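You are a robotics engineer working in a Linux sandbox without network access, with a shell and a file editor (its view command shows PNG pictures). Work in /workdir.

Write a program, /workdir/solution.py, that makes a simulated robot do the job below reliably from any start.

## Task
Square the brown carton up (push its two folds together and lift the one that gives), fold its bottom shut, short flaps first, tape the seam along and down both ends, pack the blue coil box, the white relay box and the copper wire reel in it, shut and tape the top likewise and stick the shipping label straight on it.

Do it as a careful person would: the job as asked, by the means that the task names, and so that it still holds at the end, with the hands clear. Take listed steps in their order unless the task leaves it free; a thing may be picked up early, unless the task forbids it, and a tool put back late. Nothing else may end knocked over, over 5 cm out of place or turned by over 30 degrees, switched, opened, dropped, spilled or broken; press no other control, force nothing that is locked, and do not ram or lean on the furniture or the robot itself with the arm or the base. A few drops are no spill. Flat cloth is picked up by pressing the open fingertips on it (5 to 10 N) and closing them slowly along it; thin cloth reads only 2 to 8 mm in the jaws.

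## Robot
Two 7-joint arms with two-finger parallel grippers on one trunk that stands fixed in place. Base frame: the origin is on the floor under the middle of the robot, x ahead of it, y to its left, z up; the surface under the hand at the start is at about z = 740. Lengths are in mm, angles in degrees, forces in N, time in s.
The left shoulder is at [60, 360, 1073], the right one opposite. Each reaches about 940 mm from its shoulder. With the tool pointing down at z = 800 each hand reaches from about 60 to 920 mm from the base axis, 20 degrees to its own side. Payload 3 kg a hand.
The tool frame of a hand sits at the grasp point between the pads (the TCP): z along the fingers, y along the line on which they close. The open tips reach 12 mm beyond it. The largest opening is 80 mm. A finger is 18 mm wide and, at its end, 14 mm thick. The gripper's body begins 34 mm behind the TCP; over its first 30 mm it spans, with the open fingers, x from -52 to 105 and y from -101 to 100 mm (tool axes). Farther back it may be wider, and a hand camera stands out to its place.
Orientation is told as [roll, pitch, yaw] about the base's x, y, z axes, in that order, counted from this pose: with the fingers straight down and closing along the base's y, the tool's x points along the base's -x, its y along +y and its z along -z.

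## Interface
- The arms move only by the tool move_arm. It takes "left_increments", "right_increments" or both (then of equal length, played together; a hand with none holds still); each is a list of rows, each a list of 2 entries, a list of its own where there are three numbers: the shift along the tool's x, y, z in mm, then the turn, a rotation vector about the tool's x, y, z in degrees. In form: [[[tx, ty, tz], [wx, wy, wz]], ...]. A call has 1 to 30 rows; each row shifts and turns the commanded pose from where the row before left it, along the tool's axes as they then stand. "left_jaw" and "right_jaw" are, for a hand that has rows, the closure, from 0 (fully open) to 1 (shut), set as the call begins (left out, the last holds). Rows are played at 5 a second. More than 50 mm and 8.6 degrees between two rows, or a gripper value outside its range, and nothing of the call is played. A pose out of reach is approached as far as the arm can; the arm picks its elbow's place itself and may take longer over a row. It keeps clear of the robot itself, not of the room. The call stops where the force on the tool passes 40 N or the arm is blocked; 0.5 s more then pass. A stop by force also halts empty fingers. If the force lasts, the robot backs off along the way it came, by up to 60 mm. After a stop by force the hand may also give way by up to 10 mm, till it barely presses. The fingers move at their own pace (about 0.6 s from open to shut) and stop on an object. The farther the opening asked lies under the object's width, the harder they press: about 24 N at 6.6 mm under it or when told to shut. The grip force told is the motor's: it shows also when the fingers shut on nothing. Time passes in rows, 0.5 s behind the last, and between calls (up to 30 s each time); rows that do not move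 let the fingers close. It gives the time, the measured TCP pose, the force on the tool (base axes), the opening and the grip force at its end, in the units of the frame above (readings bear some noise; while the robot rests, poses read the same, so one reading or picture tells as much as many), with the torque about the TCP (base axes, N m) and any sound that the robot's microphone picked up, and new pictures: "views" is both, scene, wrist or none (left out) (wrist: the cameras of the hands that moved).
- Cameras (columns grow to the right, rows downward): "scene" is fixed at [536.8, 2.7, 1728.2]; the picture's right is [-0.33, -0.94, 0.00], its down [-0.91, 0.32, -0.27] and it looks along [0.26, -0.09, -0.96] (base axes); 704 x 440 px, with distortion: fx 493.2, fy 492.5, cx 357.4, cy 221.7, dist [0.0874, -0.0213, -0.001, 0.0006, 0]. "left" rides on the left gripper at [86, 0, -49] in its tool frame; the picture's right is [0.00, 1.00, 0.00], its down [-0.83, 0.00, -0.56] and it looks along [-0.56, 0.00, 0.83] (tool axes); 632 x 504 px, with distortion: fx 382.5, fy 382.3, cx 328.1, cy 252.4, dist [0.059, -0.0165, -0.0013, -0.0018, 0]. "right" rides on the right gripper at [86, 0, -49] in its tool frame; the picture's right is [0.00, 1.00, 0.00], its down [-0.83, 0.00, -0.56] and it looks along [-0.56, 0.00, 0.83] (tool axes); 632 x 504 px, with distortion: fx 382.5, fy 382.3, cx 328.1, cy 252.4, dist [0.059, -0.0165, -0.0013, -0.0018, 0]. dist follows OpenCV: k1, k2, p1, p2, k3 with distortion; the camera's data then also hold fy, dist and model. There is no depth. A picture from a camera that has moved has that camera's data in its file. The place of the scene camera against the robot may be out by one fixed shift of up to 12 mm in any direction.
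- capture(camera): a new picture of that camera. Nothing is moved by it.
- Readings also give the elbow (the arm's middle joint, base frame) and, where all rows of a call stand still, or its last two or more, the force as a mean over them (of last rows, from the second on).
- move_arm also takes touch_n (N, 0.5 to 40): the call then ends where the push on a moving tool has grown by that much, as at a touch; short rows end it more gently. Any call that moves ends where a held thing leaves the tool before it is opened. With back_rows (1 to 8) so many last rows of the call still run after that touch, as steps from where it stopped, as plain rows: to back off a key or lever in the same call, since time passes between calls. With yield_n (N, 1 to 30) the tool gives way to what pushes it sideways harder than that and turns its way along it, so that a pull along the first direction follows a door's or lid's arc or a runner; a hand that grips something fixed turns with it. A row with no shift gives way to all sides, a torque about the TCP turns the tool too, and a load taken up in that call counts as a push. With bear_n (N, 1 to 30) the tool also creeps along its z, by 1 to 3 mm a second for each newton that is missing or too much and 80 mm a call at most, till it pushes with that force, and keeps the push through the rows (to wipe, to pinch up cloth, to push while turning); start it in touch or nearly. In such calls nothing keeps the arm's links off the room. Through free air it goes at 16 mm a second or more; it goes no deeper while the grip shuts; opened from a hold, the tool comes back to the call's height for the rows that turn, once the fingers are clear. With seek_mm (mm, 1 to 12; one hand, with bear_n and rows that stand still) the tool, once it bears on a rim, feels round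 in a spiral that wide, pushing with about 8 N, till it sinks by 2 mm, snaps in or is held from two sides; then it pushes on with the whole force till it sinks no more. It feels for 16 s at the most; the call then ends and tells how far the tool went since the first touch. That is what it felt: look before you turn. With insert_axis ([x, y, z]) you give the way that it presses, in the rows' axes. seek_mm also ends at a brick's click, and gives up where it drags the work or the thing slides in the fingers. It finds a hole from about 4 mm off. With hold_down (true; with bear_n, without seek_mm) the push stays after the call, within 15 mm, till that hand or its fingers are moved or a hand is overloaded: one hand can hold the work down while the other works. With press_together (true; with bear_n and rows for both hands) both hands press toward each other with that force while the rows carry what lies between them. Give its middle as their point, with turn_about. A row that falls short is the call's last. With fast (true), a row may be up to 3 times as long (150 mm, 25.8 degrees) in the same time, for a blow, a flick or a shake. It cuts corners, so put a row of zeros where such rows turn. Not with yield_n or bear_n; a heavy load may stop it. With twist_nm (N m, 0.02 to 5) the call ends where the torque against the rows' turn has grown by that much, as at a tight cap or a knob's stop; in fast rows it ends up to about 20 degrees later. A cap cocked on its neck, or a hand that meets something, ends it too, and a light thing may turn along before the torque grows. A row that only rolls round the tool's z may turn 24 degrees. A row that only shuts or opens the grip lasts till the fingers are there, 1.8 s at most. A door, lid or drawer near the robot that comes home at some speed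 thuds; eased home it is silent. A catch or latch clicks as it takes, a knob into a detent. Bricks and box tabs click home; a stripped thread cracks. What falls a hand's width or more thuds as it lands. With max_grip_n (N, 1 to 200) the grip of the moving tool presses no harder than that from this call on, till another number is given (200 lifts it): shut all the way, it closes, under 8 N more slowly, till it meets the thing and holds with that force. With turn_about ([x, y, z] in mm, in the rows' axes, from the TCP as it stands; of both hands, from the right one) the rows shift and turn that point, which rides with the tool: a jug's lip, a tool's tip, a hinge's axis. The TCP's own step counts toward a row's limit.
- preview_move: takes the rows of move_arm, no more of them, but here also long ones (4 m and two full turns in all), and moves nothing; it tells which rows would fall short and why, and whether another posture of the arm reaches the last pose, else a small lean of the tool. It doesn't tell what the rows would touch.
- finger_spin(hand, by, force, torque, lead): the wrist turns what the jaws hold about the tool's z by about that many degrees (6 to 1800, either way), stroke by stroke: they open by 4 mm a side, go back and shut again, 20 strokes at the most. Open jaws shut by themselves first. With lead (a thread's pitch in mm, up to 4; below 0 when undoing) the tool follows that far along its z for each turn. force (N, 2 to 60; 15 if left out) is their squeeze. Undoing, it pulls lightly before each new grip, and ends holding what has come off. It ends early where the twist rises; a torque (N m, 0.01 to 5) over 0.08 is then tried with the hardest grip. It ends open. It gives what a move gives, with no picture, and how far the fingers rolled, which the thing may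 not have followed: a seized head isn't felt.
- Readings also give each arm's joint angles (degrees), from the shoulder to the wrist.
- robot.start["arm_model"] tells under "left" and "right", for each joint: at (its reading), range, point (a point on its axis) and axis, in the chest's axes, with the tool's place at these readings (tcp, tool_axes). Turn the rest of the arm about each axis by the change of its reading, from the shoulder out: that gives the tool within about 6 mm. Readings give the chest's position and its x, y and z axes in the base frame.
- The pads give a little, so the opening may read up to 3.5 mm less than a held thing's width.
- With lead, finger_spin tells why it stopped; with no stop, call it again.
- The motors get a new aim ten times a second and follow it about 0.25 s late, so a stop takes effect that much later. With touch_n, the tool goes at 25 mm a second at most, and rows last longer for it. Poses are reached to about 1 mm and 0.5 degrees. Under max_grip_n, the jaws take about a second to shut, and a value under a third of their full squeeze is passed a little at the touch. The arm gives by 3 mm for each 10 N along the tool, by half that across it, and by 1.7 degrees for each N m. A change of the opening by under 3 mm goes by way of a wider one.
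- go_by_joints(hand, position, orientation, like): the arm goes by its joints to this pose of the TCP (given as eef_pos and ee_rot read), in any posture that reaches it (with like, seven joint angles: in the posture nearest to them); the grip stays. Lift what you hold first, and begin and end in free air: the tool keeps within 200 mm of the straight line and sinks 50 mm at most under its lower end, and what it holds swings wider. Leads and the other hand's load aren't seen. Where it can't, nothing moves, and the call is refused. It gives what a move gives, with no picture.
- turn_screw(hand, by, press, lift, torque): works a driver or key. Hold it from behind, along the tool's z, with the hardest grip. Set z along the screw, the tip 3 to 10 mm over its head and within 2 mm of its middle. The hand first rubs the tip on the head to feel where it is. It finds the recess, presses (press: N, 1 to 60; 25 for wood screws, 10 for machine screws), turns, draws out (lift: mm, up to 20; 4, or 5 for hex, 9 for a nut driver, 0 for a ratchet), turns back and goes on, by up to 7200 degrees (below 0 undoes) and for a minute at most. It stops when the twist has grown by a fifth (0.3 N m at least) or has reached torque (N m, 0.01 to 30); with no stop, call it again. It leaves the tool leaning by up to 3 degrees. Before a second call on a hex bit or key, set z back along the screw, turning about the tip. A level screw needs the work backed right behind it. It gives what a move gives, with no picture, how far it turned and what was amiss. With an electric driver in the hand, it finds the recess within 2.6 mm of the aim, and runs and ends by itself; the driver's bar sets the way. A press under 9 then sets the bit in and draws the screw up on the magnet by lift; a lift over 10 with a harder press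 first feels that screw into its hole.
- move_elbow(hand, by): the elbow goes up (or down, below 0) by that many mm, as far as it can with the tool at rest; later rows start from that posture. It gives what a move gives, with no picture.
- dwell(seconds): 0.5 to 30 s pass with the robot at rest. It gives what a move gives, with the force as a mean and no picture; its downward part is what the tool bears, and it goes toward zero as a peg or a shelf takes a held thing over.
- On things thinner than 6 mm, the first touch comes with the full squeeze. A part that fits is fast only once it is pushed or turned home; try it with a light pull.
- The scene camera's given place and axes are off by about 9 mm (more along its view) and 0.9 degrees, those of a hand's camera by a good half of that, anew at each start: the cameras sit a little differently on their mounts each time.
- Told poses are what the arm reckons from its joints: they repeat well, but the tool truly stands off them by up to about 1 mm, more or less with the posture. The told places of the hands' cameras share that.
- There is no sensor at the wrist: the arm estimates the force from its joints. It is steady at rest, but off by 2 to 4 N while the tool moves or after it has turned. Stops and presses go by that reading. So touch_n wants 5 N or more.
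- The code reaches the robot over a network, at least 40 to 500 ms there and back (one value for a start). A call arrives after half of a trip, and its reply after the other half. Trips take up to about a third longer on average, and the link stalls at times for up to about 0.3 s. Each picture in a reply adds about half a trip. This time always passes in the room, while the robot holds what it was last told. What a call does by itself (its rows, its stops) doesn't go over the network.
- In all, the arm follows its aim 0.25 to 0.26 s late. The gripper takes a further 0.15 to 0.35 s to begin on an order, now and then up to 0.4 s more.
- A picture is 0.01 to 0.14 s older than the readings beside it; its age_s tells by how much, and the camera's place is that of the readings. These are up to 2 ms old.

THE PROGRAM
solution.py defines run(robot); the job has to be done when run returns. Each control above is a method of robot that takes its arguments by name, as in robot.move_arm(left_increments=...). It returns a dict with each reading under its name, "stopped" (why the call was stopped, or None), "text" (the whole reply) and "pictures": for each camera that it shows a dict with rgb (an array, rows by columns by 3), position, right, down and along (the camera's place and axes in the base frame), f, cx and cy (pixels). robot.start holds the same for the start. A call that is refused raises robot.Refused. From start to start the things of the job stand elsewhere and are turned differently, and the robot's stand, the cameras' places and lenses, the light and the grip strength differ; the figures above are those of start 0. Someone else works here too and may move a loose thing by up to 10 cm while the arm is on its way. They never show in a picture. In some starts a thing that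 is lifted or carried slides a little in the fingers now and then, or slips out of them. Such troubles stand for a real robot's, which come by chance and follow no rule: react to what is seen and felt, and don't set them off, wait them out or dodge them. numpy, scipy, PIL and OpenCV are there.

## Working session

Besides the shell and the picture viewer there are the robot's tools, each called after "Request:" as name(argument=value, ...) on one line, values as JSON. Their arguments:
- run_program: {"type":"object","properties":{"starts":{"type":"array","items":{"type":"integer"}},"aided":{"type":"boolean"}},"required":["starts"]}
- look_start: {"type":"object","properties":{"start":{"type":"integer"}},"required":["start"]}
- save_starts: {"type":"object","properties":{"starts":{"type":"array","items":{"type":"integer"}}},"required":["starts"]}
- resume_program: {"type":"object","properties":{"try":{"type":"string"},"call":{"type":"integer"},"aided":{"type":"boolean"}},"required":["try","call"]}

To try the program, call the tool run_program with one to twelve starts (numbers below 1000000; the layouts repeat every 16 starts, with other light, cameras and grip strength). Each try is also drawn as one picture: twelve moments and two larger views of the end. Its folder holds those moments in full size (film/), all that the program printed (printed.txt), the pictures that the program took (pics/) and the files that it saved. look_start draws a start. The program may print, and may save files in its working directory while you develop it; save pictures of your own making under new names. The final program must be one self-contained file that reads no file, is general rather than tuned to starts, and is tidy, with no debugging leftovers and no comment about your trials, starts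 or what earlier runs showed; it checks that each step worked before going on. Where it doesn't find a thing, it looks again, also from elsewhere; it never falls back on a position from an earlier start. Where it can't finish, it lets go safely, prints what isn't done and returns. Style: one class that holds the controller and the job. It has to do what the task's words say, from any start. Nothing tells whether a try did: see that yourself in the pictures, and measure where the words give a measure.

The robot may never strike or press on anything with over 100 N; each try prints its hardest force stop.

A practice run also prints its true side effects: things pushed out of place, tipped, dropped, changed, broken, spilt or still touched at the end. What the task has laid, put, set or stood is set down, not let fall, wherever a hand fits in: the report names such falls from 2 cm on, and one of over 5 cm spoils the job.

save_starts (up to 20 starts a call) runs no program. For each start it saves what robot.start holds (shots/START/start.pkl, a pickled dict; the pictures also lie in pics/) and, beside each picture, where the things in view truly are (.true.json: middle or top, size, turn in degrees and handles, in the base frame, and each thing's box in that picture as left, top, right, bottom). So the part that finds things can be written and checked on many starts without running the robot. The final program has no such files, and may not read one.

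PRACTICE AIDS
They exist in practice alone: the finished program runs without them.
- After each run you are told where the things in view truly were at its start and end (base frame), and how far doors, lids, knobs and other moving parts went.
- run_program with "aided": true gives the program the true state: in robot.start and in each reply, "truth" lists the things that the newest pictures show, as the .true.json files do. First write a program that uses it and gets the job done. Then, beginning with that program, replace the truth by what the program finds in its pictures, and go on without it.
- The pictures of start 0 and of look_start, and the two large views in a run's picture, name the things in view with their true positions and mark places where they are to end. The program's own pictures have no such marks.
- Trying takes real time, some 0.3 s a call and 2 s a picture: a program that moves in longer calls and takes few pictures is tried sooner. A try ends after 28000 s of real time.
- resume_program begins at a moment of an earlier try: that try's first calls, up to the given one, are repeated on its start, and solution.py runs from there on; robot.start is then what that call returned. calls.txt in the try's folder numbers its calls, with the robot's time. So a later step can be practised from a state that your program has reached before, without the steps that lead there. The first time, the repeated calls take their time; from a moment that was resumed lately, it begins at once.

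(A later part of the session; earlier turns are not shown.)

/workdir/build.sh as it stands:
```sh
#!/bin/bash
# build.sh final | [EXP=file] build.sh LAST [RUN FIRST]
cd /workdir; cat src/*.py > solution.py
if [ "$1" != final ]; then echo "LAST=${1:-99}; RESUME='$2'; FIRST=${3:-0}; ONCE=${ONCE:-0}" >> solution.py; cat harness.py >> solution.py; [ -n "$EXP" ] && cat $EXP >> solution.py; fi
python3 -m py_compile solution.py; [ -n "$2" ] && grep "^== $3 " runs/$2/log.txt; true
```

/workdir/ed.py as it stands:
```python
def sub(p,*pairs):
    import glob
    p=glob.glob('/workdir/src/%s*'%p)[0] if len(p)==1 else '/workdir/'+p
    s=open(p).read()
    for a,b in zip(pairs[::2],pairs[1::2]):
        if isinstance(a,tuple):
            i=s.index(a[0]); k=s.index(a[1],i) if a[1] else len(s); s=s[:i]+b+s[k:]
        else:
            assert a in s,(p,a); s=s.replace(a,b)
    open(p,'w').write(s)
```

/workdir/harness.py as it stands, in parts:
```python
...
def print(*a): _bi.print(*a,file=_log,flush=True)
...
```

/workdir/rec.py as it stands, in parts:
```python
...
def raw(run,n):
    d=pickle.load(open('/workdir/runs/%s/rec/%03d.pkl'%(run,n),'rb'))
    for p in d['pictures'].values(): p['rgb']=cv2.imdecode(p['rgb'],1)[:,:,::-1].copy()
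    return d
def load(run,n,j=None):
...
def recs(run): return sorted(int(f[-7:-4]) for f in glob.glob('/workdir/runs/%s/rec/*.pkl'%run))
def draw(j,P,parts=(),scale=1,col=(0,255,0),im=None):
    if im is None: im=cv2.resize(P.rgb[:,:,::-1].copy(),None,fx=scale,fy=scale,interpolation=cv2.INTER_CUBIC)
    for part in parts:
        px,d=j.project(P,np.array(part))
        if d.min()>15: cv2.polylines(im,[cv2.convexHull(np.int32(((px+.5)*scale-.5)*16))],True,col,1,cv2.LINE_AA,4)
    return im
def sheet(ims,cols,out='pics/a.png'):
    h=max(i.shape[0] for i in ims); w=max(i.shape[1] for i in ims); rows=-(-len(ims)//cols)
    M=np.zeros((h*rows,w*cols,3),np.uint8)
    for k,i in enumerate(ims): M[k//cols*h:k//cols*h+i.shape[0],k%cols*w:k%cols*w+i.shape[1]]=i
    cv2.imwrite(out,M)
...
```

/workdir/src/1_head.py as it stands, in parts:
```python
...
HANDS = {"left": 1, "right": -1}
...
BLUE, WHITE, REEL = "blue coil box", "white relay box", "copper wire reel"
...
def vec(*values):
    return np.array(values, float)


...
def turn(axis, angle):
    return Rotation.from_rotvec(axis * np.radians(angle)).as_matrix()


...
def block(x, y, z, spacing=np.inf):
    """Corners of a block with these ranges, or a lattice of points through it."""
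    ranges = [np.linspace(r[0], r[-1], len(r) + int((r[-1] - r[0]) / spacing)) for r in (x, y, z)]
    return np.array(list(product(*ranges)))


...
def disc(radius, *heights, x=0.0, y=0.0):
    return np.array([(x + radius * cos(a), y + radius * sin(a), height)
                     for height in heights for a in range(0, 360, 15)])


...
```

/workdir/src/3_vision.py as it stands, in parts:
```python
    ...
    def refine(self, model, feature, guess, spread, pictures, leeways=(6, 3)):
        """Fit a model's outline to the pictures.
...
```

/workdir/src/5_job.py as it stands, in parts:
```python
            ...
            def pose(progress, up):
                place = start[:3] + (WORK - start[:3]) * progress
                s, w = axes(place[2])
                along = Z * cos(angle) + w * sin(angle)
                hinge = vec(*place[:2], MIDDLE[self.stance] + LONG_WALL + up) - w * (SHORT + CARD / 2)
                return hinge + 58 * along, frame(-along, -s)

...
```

View /workdir/pics/a.png

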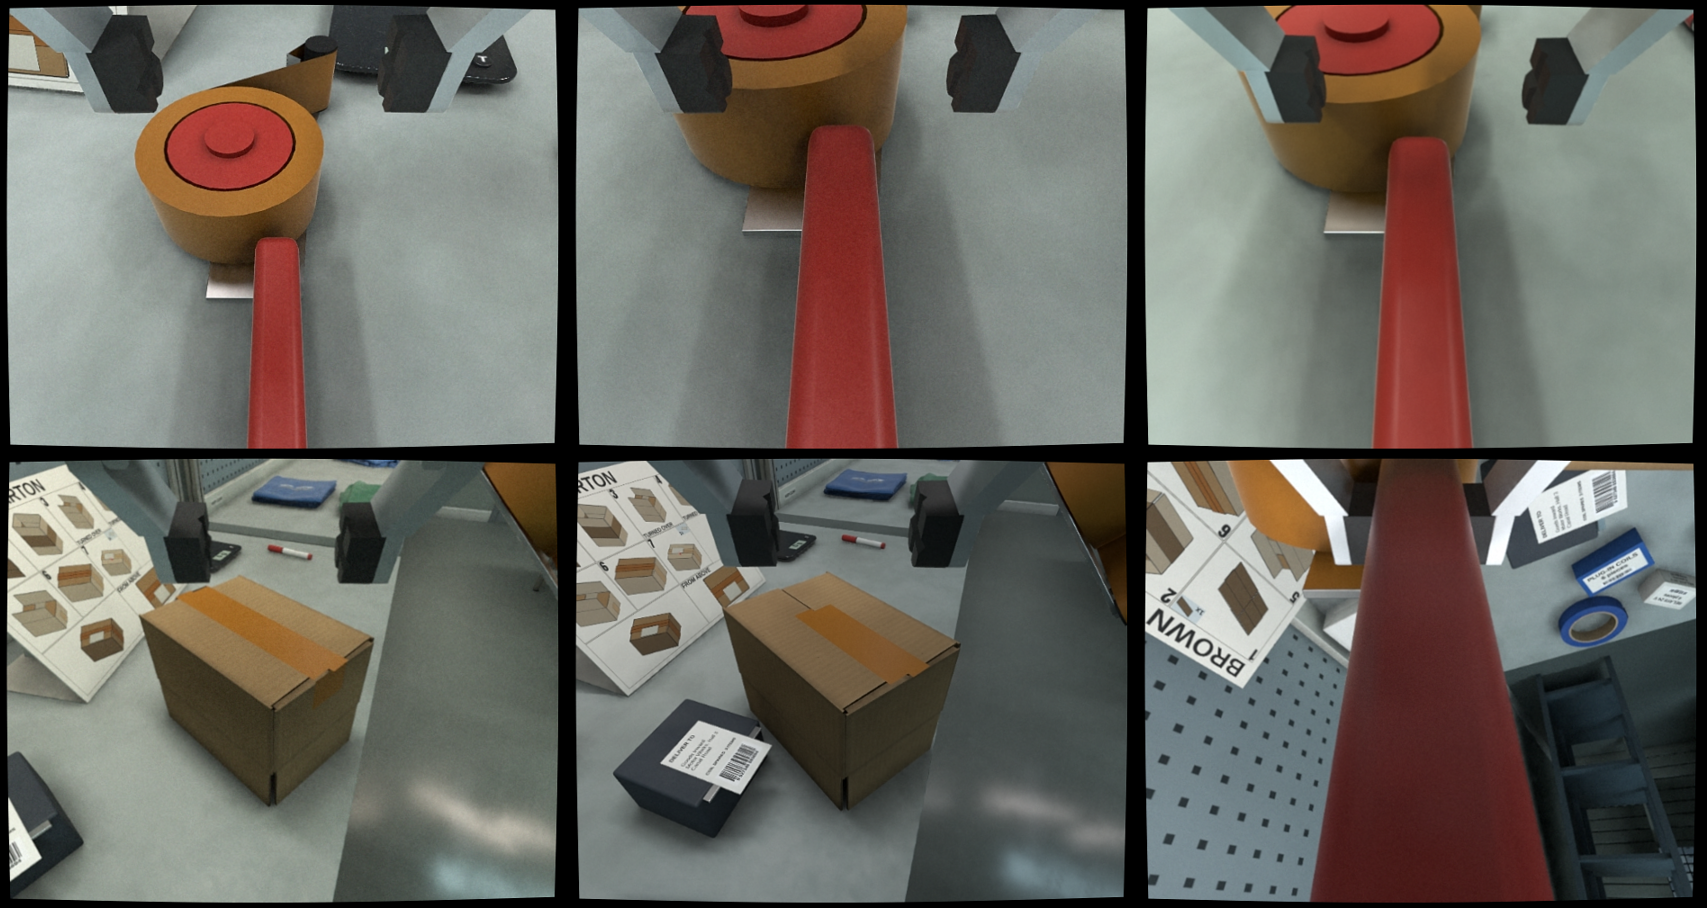

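```bash
cd /workdir; python3 - <<'E'
from rec import *
import os
for d in sorted(glob.glob('runs/05[013]_*')):
    run=d[5:]; o=set()
    for n in recs(run):
        r=raw(run,n)['readings']
        for h in HANDS:
            if r[h+'_gripper_force']>5: o.add((h[0],round(r[h+'_gripper_force']),round(r[h+'_gripper_width'])))
    print(run,o)
for run,ns in(('053_start9',(83,101)),('053_start6',(93,112))):
    for n in ns:
        j=load(run,n); P,R=j.pose('right'); t=j.truth.get('red tape gun')
        print(run,n,j.readings['right_joint angles'],j.readings['right_wrist_torque'],t and {k:v for k,v in t.items() if k not in('box',)}, t and 'handles' in t and R.T@(vec(*t['handles'][0])-P))
E
grep -h -i "rip\|snap" runs/03[0-2]_start9/log.txt runs/039_start9/log.txt runs/04[0-4]_start9/log.txt | cut -c1-200 | head -40; grep -m3 -i "grip" runs/053_start6/calls.txt
```

```text
050_start0 set()
050_start13 set()
050_start4 set()
050_start8 set()
051_start0 set()
051_start13 set()
051_start4 set()
051_start6 set()
053_start13 set()
053_start2 set()
053_start6 {('r', 22, 22)}
053_start9 {('r', 26, 22)}
053_start9 83 [-16.8, 37.2, 22.8, 84.0, 96.1, 56.3, 52.9] [-0.29, 0.25, -0.12] {'name': 'red tape gun', 'centre': [868.0, -229.0, 1085.0], 'size': [307.0, 125.0, 58.0], 'yaw': -14.0, 'tilt': 91, 'foot_top_z': [928.0, 1241.0], 'handles': [[849.0, -219.0, 1177.0]]} [57.5 -0.8  0.8]
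053_start9 101 [-42.3, -12.2, 66.9, 118.3, 162.6, -32.1, 66.0] [0.17, -0.17, 0.15] {'name': 'red tape gun', 'centre': [496.0, -203.0, 1090.0], 'size': [307.0, 125.0, 58.0], 'yaw': 148.0, 'tilt': 40, 'foot_top_z': [962.0, 1218.0], 'handles': [[566.0, -227.0, 1150.0]]} [57.5 -2.3  0.9]
053_start6 93 [-18.3, 36.5, 25.0, 85.6, 96.4, 54.6, 51.9] [-0.18, 0.23, 0.64] {'name': 'red tape gun', 'centre': [866.0, -225.0, 1081.0], 'size': [307.0, 125.0, 58.0], 'yaw': 39.0, 'tilt': 96, 'foot_top_z': [923.0, 1239.0], 'handles': [[843.0, -222.0, 1173.0]]} [54.3 -0.5 -4.3]
053_start6 112 [-25.9, -7.4, 47.8, 117.8, 162.0, -32.6, 54.3] [-0.24, 0.05, 0.2] {'name': 'red tape gun', 'centre': [499.0, -231.0, 1081.0], 'size': [307.0, 125.0, 58.0], 'yaw': 154.0, 'tilt': 46, 'foot_top_z': [943.0, 1218.0], 'handles': [[565.0, -244.0, 1148.0]]} [46.9  0.1 -5.8]
221.1  r at [ 829.  -206.6 1069.6] err [ 0.6 -1.3 -0. ] 1.4 F [ 5.9 -2.3 -0.7] w 21.8  {'heard': 'rip'}
223.2  r at [ 823.9 -203.6 1097. ] err [ 1.  -1.4  0.4] 0.9 F [ 2.6 -3.5 -0.9] w 22.2  {'heard': 'rip'}
226.2  r at [ 782.4 -179.2 1110.6] err [-0.7  0.4  2.8] 0.4 F [ 2.3 -1.   6. ] w 21.8  {'heard': 'rip'}
229.2  r at [ 724.  -146.4 1107.5] err [-0.7  0.2  2.5] 0.3 F [ 1.1 -0.9  6.9] w 21.8  {'heard': 'rip'}
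232.5  r at [ 663.4 -112.8 1104.9] err [-1.  -0.3  1.9] 0.6 F [ 1.5 -0.5  8.1] w 21.8  {'heard': 'rip, rip'}
right_gripper_width: 21.8
right_gripper_force: 26.7
heard: rip, rip
245.7  r at [ 524.3  -34.2 1080.4] err [-0.7 -0.5  0.8] 0.2 F [-0.1 -0.1  7. ] w 21.8  {'heard': 'rip, rip, rip'}
250.9  r at [ 501.   -20.6 1010.6] err [-1.   0.   3.1] 3.8 F [ 0.  -0.6 15.1] w 30.0  {'heard': 'rip'}
252.5  r at [ 496.5  -18.7 1010.5] err [-1.5 -0.3  0.1] 0.9 F [-0.2  2.3  0.7] w 22.6  {'heard': 'rip'}
254.9  r at [ 514.1  -28.7 1024.4] err [-1.9 -0.1  0. ] 1.0 F [-2.5  2.2 -0.8] w 22.6  {'heard': 'snap'}
477.5 grip {'right_jaw': 1} 43.7 21.8 [-1.8 -1.2 18.6] [0.3 1.1 1.8] 
488.7  r at [ 805.4 -200.5  956.9] err [ 0.8 -0.5  3.5] 1.3 F [ 4.7 -0.4  0.5] w 21.8  {'heard': 'rip'}
492.0  r at [ 800.2 -196.5 1029.2] err [-0.3  0.9  3. ] 0.4 F [ 2.6 -0.8  0.7] w 22.2  {'heard': 'rip, snap, rip'}
503.3  l at [693.4 -62.9 901.3] err [ 0.8  2.  -0.1] 0.7 F [-0.7 -1.7 -1.2] w 39.6  {'heard': 'rip'}
508.4  r at [ 562.6  -48.1 1020.7] err [ 80.4 -52.   29.7] 12.9 F [2.1 1.  4.5] w 21.8  {'right hand out of reach, approached as far as the arm can': 'row 14 (row 14: joint 2, 6 at its end (1 is at th
532.2 grip {'right_jaw': 0.25} 39.6 59.9 [-2.1 -1.5 -1.4] [0.5 3.2 0.5] 
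493.7  r at [ 804.2 -200.1  964.3] err [ 1.3 -1.2  0.4] 1.5 F [ 5.8 -4.6 -1.8] w 21.8  {'heard': 'rip'}
495.3  r at [ 803.8 -200.1  979.1] err [ 0.9 -1.2  0.2] 1.3 F [ 6.  -2.3 -1.3] w 22.2  {'heard': 'snap, rip'}
496.9  r at [ 803.6 -200.2  993.8] err [ 0.7 -1.3 -0.1] 1.3 F [ 5.  -2.2 -0.2] w 22.2  {'heard': 'rip'}
498.6  r at [ 803.9 -199.8 1008.9] err [ 1.  -0.9  0. ] 1.3 F [ 3.4 -2.4 -2. ] w 22.2  {'heard': 'rip'}
503.7  r at [ 780.4 -185.1 1032.2] err [ 0.  -0.5  0.2] 0.4 F [ 2.  -1.8 -0.2] w 22.2  {'heard': 'rip'}
510.0  r at [ 703.2 -135.  1032. ] err [0.1 0.8 1.7] 0.3 F [ 1.  -0.6  7.6] w 22.9  {'heard': 'rip'}
513.0  r at [ 645.1  -98.4 1028.9] err [0.6 0.3 0.6] 0.6 F [ 3.8 -0.6  6.8] w 22.9  {'heard': 'rip, rip'}
524.5  r at [ 506.3  -10.7 1003.6] err [ 0.1  0.6 -0. ] 0.3 F [0.6 0.2 5. ] w 22.6  {'heard': 'rip, rip, rip'}
530.6  r at [482.5   4.4 913.2] err [-1.   1.4 -2. ] 1.4 F [-1.9  0.5 -0.4] w 22.2  {'heard': 'rip'}
554.7 grip {'right_jaw': 0.25} 39.6 59.9 [ 1.6  0.3 -2.2] [1.6 0.3 2.3] 
529.1  r at [474.8   8.7 960.5] err [-0.8  0.7 -1.8] 1.6 F [-2.2  3.2  2.1] w 22.6  {'heard': 'rip'}
540.8  r at [406.3  52.9 903. ] err [ 0.4  0.8 -0.5] 0.2 F [ 1.4  0.1 -0.7] w 22.6  {'heard': 'snap'}
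529.3  r at [475.    8.9 954.7] err [-1.3  1.3 -1.8] 1.9 F [-3.8  4.2  0.7] w 22.9  {'heard': 'rip'}
531.2  r at [475.    8.7 934.6] err [-1.3  1.1 -1.9] 1.7 F [-2.3  2.6  0.7] w 22.9  {'heard': 'rip'}
533.0  r at [475.2   8.5 918. ] err [-1.1  0.9 -1.5] 1.6 F [-1.4  2.1  0.8] w 22.9  {'heard': 'snap, rip'}
536.5  r at [495.6  -4.6 937.2] err [-0.7  0.4 -1.1] 1.3 F [-1.4  2.6 -0.3] w 22.9  {'heard': 'snap'}
529.1  r at [481.3   4.6 968.1] err [-1.3  1.  -1.4] 1.8 F [-3.2  2.8  0.3] w 22.9  {'heard': 'rip'}
532.6  r at [489.2  -0.  955.4] err [-0.5  0.9 -1.2] 1.4 F [-2.1  1.8 -1. ] w 22.9  {'heard': 'rip'}
534.3  r at [498.8  -6.  963.6] err [-0.5  0.9 -0.7] 1.7 F [-2.9  3.6 -1.7] w 23.3  {'heard': 'snap'}
```

```bash
cd /workdir
cat > gtest.py <<'E'
from rec import *
HELD=[block((-14,85),(-10.5,10.5),(-11,11)),disc(53,-24,24,x=-74,y=26.5)]
ims=[]
for run,n,m in(('053_start9',83,83),('053_start6',93,93),('053_start9',103,101),('053_start6',114,112)):
    j=load(run,n); P,R=j.pose('right'); pic=j.pictures['right']; t=load(run,m).truth['red tape gun']
    def model(st):
        spin=turn(Y,st[3])@turn(Z,st[4]); return [P+(p@spin.T+st[:3])@R.T for p in HELD]
    st,sh,f=j.refine(model,'card',np.zeros(5),vec(10,1,10,6,3),[pic],(12,5,2))
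    print(run,n,st,sh,'handle',R.T@(vec(*t['handles'][0])-P),'centre',R.T@(vec(*t['centre'])-P))
    im=draw(j,pic,model(st),1.2); im[cv2.resize(pic.seen,im.shape[1::-1])==0]//=2
    for p in f[0][1][2]: cv2.circle(im,tuple(np.int32(p*1.2)),2,(255,0,255),-1)
    ims.append(im[::-1,::-1].copy())
sheet(ims,2)
E
python3 gtest.py
```

```text
053_start9 83 [ 3.2 -0.7 -1.8  0.7 -0.5] 0.8555555555555555 handle [57.5 -0.8  0.8] centre [-35.3  17.    0.9]
053_start6 93 [ 2.3 -0.2 -1.4  5.3  0.1] 0.5681818181818182 handle [54.3 -0.5 -4.3] centre [-38.5  17.3   4.5]
053_start9 103 [-10.6  -0.3   4.    4.4  -1.4] 0.3469387755102041 handle [57.5 -2.3  0.9] centre [-36.1  15.4  -0.6]
053_start6 114 [ 7.1 -1.2 -6.2  2.6  1.2] 0.34558823529411764 handle [46.9  0.1 -5.8] centre [-45.9  17.1   4.9]
```

View /workdir/pics/a.png

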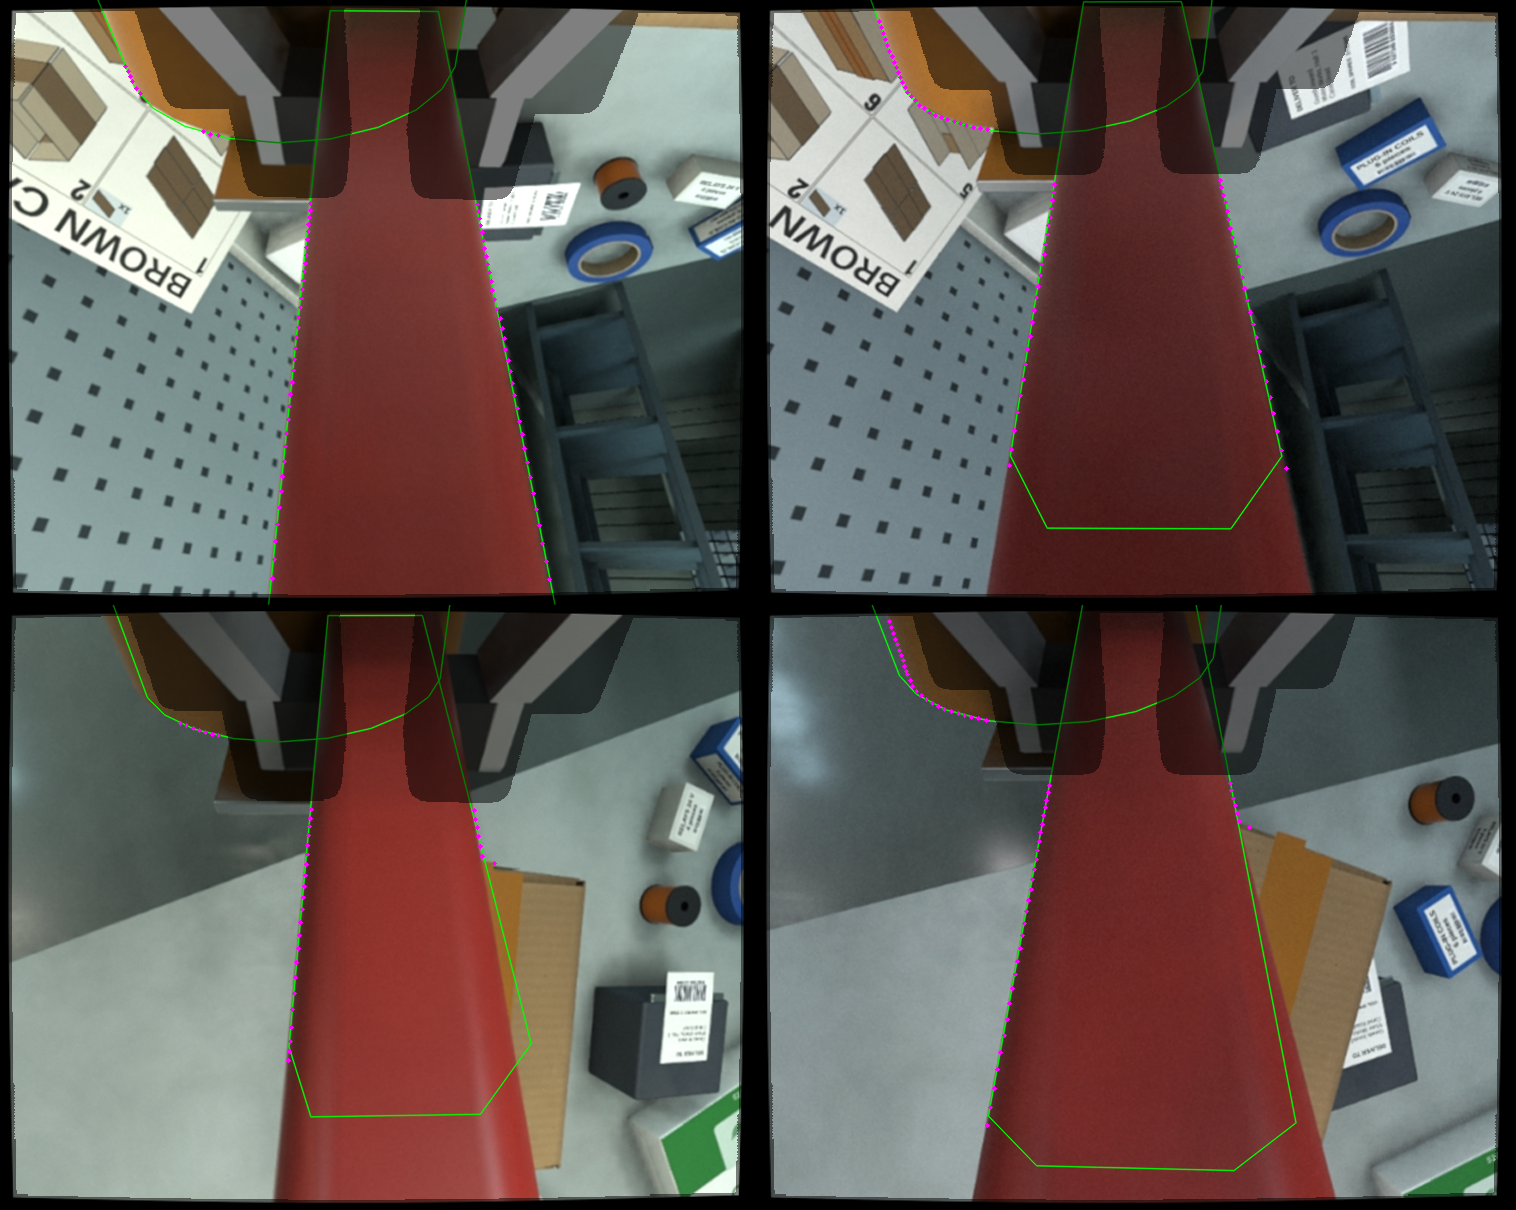

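```bash
cd /workdir; python3 - <<'E'
from ed import sub
sub('1','GOODS = (BLUE, WHITE, REEL)\n','''GOODS = (BLUE, WHITE, REEL)

# The gun's handle and its roll of tape, in the frame of the hand that holds it.
HANDLE, ROLL = block((-14, 85), (-10.5, 10.5), (-13.4, 13.4)), disc(53, -24, 24, x=-74, y=26.5)
''')
sub('3','    def find(self, name):','''    def gun_seat(self):
        """How the gun has shifted and turned in the right jaws, from that hand's newest picture."""
        position, rotation = self.pose("right")
        pictures = [self.pictures["right"]]

        def seated(part, x, y, z, droop, swing):
            return [position + (part @ (turn(Y, droop) @ turn(Z, swing)).T + (x, y, z)) @ rotation.T]

        across, share, _ = self.refine(lambda state: seated(HANDLE, 0, *state), "red", np.zeros(4),
                                       vec(1, 10, 6, 3), pictures, (8, 4, 1.5))
        fits = [self.refine(lambda state: seated(ROLL, *state, *across), "card", vec(start), vec(10),
                            pictures, (5, 2)) for start in (0, -8, 8, -16, -24)]
        along, roll_share, _ = max(fits, key=lambda fit: round(fit[1], 1))
        if share < 0.35 or roll_share < 0.3 or abs(across[1]) > 9 or abs(across[2]) > 13 or along[0] < -14:
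            raise RuntimeError("the gun doesn't sit well in the jaws")
        return vec(along[0], 0, across[1]), turn(Y, across[2])

    def find(self, name):''')
E
cat > gtest.py <<'E'
from rec import *
def g(run,n,m=None):
    j=load(run,n); P,R=j.pose('right'); t=load(run,m or n).truth.get('red tape gun')
    old=j.refine; out=[]
    def ref(*a): r=old(*a); out.append((r[0].round(1),round(r[1],2))); return r
    j.refine=ref
    try: r=j.gun_seat()[0]
    except RuntimeError as e: r=e
    h,c=(R.T@(vec(*t['handles'][0])-P),R.T@(vec(*t['centre'])-P))
    print(run,n,r,*out,'true x %.1f z %.1f droop %.1f'%(h[0]-57,(c[2]*h[0]-h[2]*c[0])/(h[0]-c[0]),np.degrees((c[2]-h[2])/(h[0]-c[0]))))
if __name__=='__main__':
  for a in(('053_start9',83,83),('053_start6',93,93),('053_start9',103,101),('053_start6',114,112)): g(*a)
E
python3 gtest.py
```

```text
053_start9 83 the gun doesn't sit well in the jaws (array([-0.6,  2.2,  1.2, -0.6]), np.float64(0.72)) (array([-1.9]), np.float64(0.27)) (array([-8.]), 0.0) (array([9.4]), np.float64(0.04)) (array([-16.]), 0.0) (array([-24.]), 0.0) true x 0.5 z 0.9 droop 0.1
053_start6 93 the gun doesn't sit well in the jaws (array([ 0.5,  2.8,  5.9, -0.4]), np.float64(0.24)) (array([-1.6]), np.float64(0.38)) (array([-3.4]), np.float64(0.37)) (array([8.1]), np.float64(0.04)) (array([-16.]), 0.0) (array([-24.]), 0.0) true x -2.7 z 0.9 droop 5.4
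053_start9 103 [2.3 0.  1.6] (array([-1.7,  1.6, -1.7, -0.4]), np.float64(0.93)) (array([0.1]), np.float64(0.21)) (array([-8.]), 0.0) (array([2.3]), np.float64(0.43)) (array([-16.]), 0.0) (array([-24.]), 0.0) true x 0.5 z -0.0 droop -1.0
053_start6 114 the gun doesn't sit well in the jaws (array([-0.2,  1.5,  6.6,  0.1]), np.float64(0.35)) (array([-5.9]), np.float64(0.43)) (array([-7.8]), np.float64(0.39)) (array([12.1]), np.float64(0.04)) (array([-16.]), 0.0) (array([-24.]), 0.0) true x -10.1 z -0.4 droop 6.6
```

```bash
cd /workdir; python3 - <<'E'
from ed import sub
sub('1',("# The gun's handle and","# Edge features"),'''# The gun's handle and its roll of tape, in the frame of the hand that holds it.
HELD_GUN = block((-14, 90), (-10.5, 10.5), (-13.4, -5)), disc(53, -24, 24, x=-74, y=26.5)

''')
sub('3',('    def gun_seat','    def find(self, name):'),'''    def gun_seat(self):
        """How the gun has shifted and drooped in the right jaws, from that hand's newest picture."""
        position, rotation = self.pose("right")

        def model(state):
            spin = turn(Y, state[3]) @ turn(Z, state[4])
            return [position + (part @ spin.T + state[:3]) @ rotation.T for part in HELD_GUN]

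        fits = [self.refine(model, "card", vec(along, 0, 0, 3, 0), vec(10, 1, 10, 6, 3),
                            [self.pictures["right"]], (9, 5, 2)) for along in (0, -9, -18)]
        (along, _, deeper, droop, _), share, _ = max(fits, key=lambda fit: fit[1])
        if share < 0.5 or abs(along) > 14 or abs(deeper) > 9 or abs(droop) > 13:
            raise RuntimeError("the gun doesn't sit well in the jaws")
        return vec(along, 0, deeper), turn(Y, droop)

''')
E
python3 gtest.py
```

```text
053_start9 83 [0.8 0.  0.3] (array([ 0.8, -0.6,  0.3,  0.4, -0.5]), np.float64(0.78)) (array([-9.1, -0.6,  1.1,  1. , -0.5]), np.float64(0.58)) (array([-17.7,  -0.4,   1.9,   1.5,  -0.5]), np.float64(0.49)) true x 0.5 z 0.9 droop 0.1
053_start6 93 [2.5 0.  0.1] (array([ 2.5, -0.2,  0.1,  4.7,  0.1]), np.float64(0.59)) (array([-3.7,  0.4,  2.5,  6. , -0.3]), np.float64(0.49)) (array([-12. ,  -0. ,   3.3,   5.8,  -0. ]), np.float64(0.31)) true x -2.7 z 0.9 droop 5.4
053_start9 103 the gun doesn't sit well in the jaws (array([-9. , -0.6,  4.5,  2.6, -1.2]), np.float64(0.4)) (array([-6.2, -0.1,  7. ,  5.5, -1.7]), np.float64(0.39)) (array([-17.7,  -0.4,   4.5,   2.3,  -1.2]), np.float64(0.32)) true x 0.5 z -0.0 droop -1.0
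053_start6 114 the gun doesn't sit well in the jaws (array([ 3.3, -1.2, -3.3,  2.8,  1.1]), np.float64(0.39)) (array([-2.9, -0.6, -0.9,  4.9,  0.4]), np.float64(0.43)) (array([-8.7,  0.6,  1.3,  6.4, -0.5]), np.float64(0.42)) true x -10.1 z -0.4 droop 6.6
```

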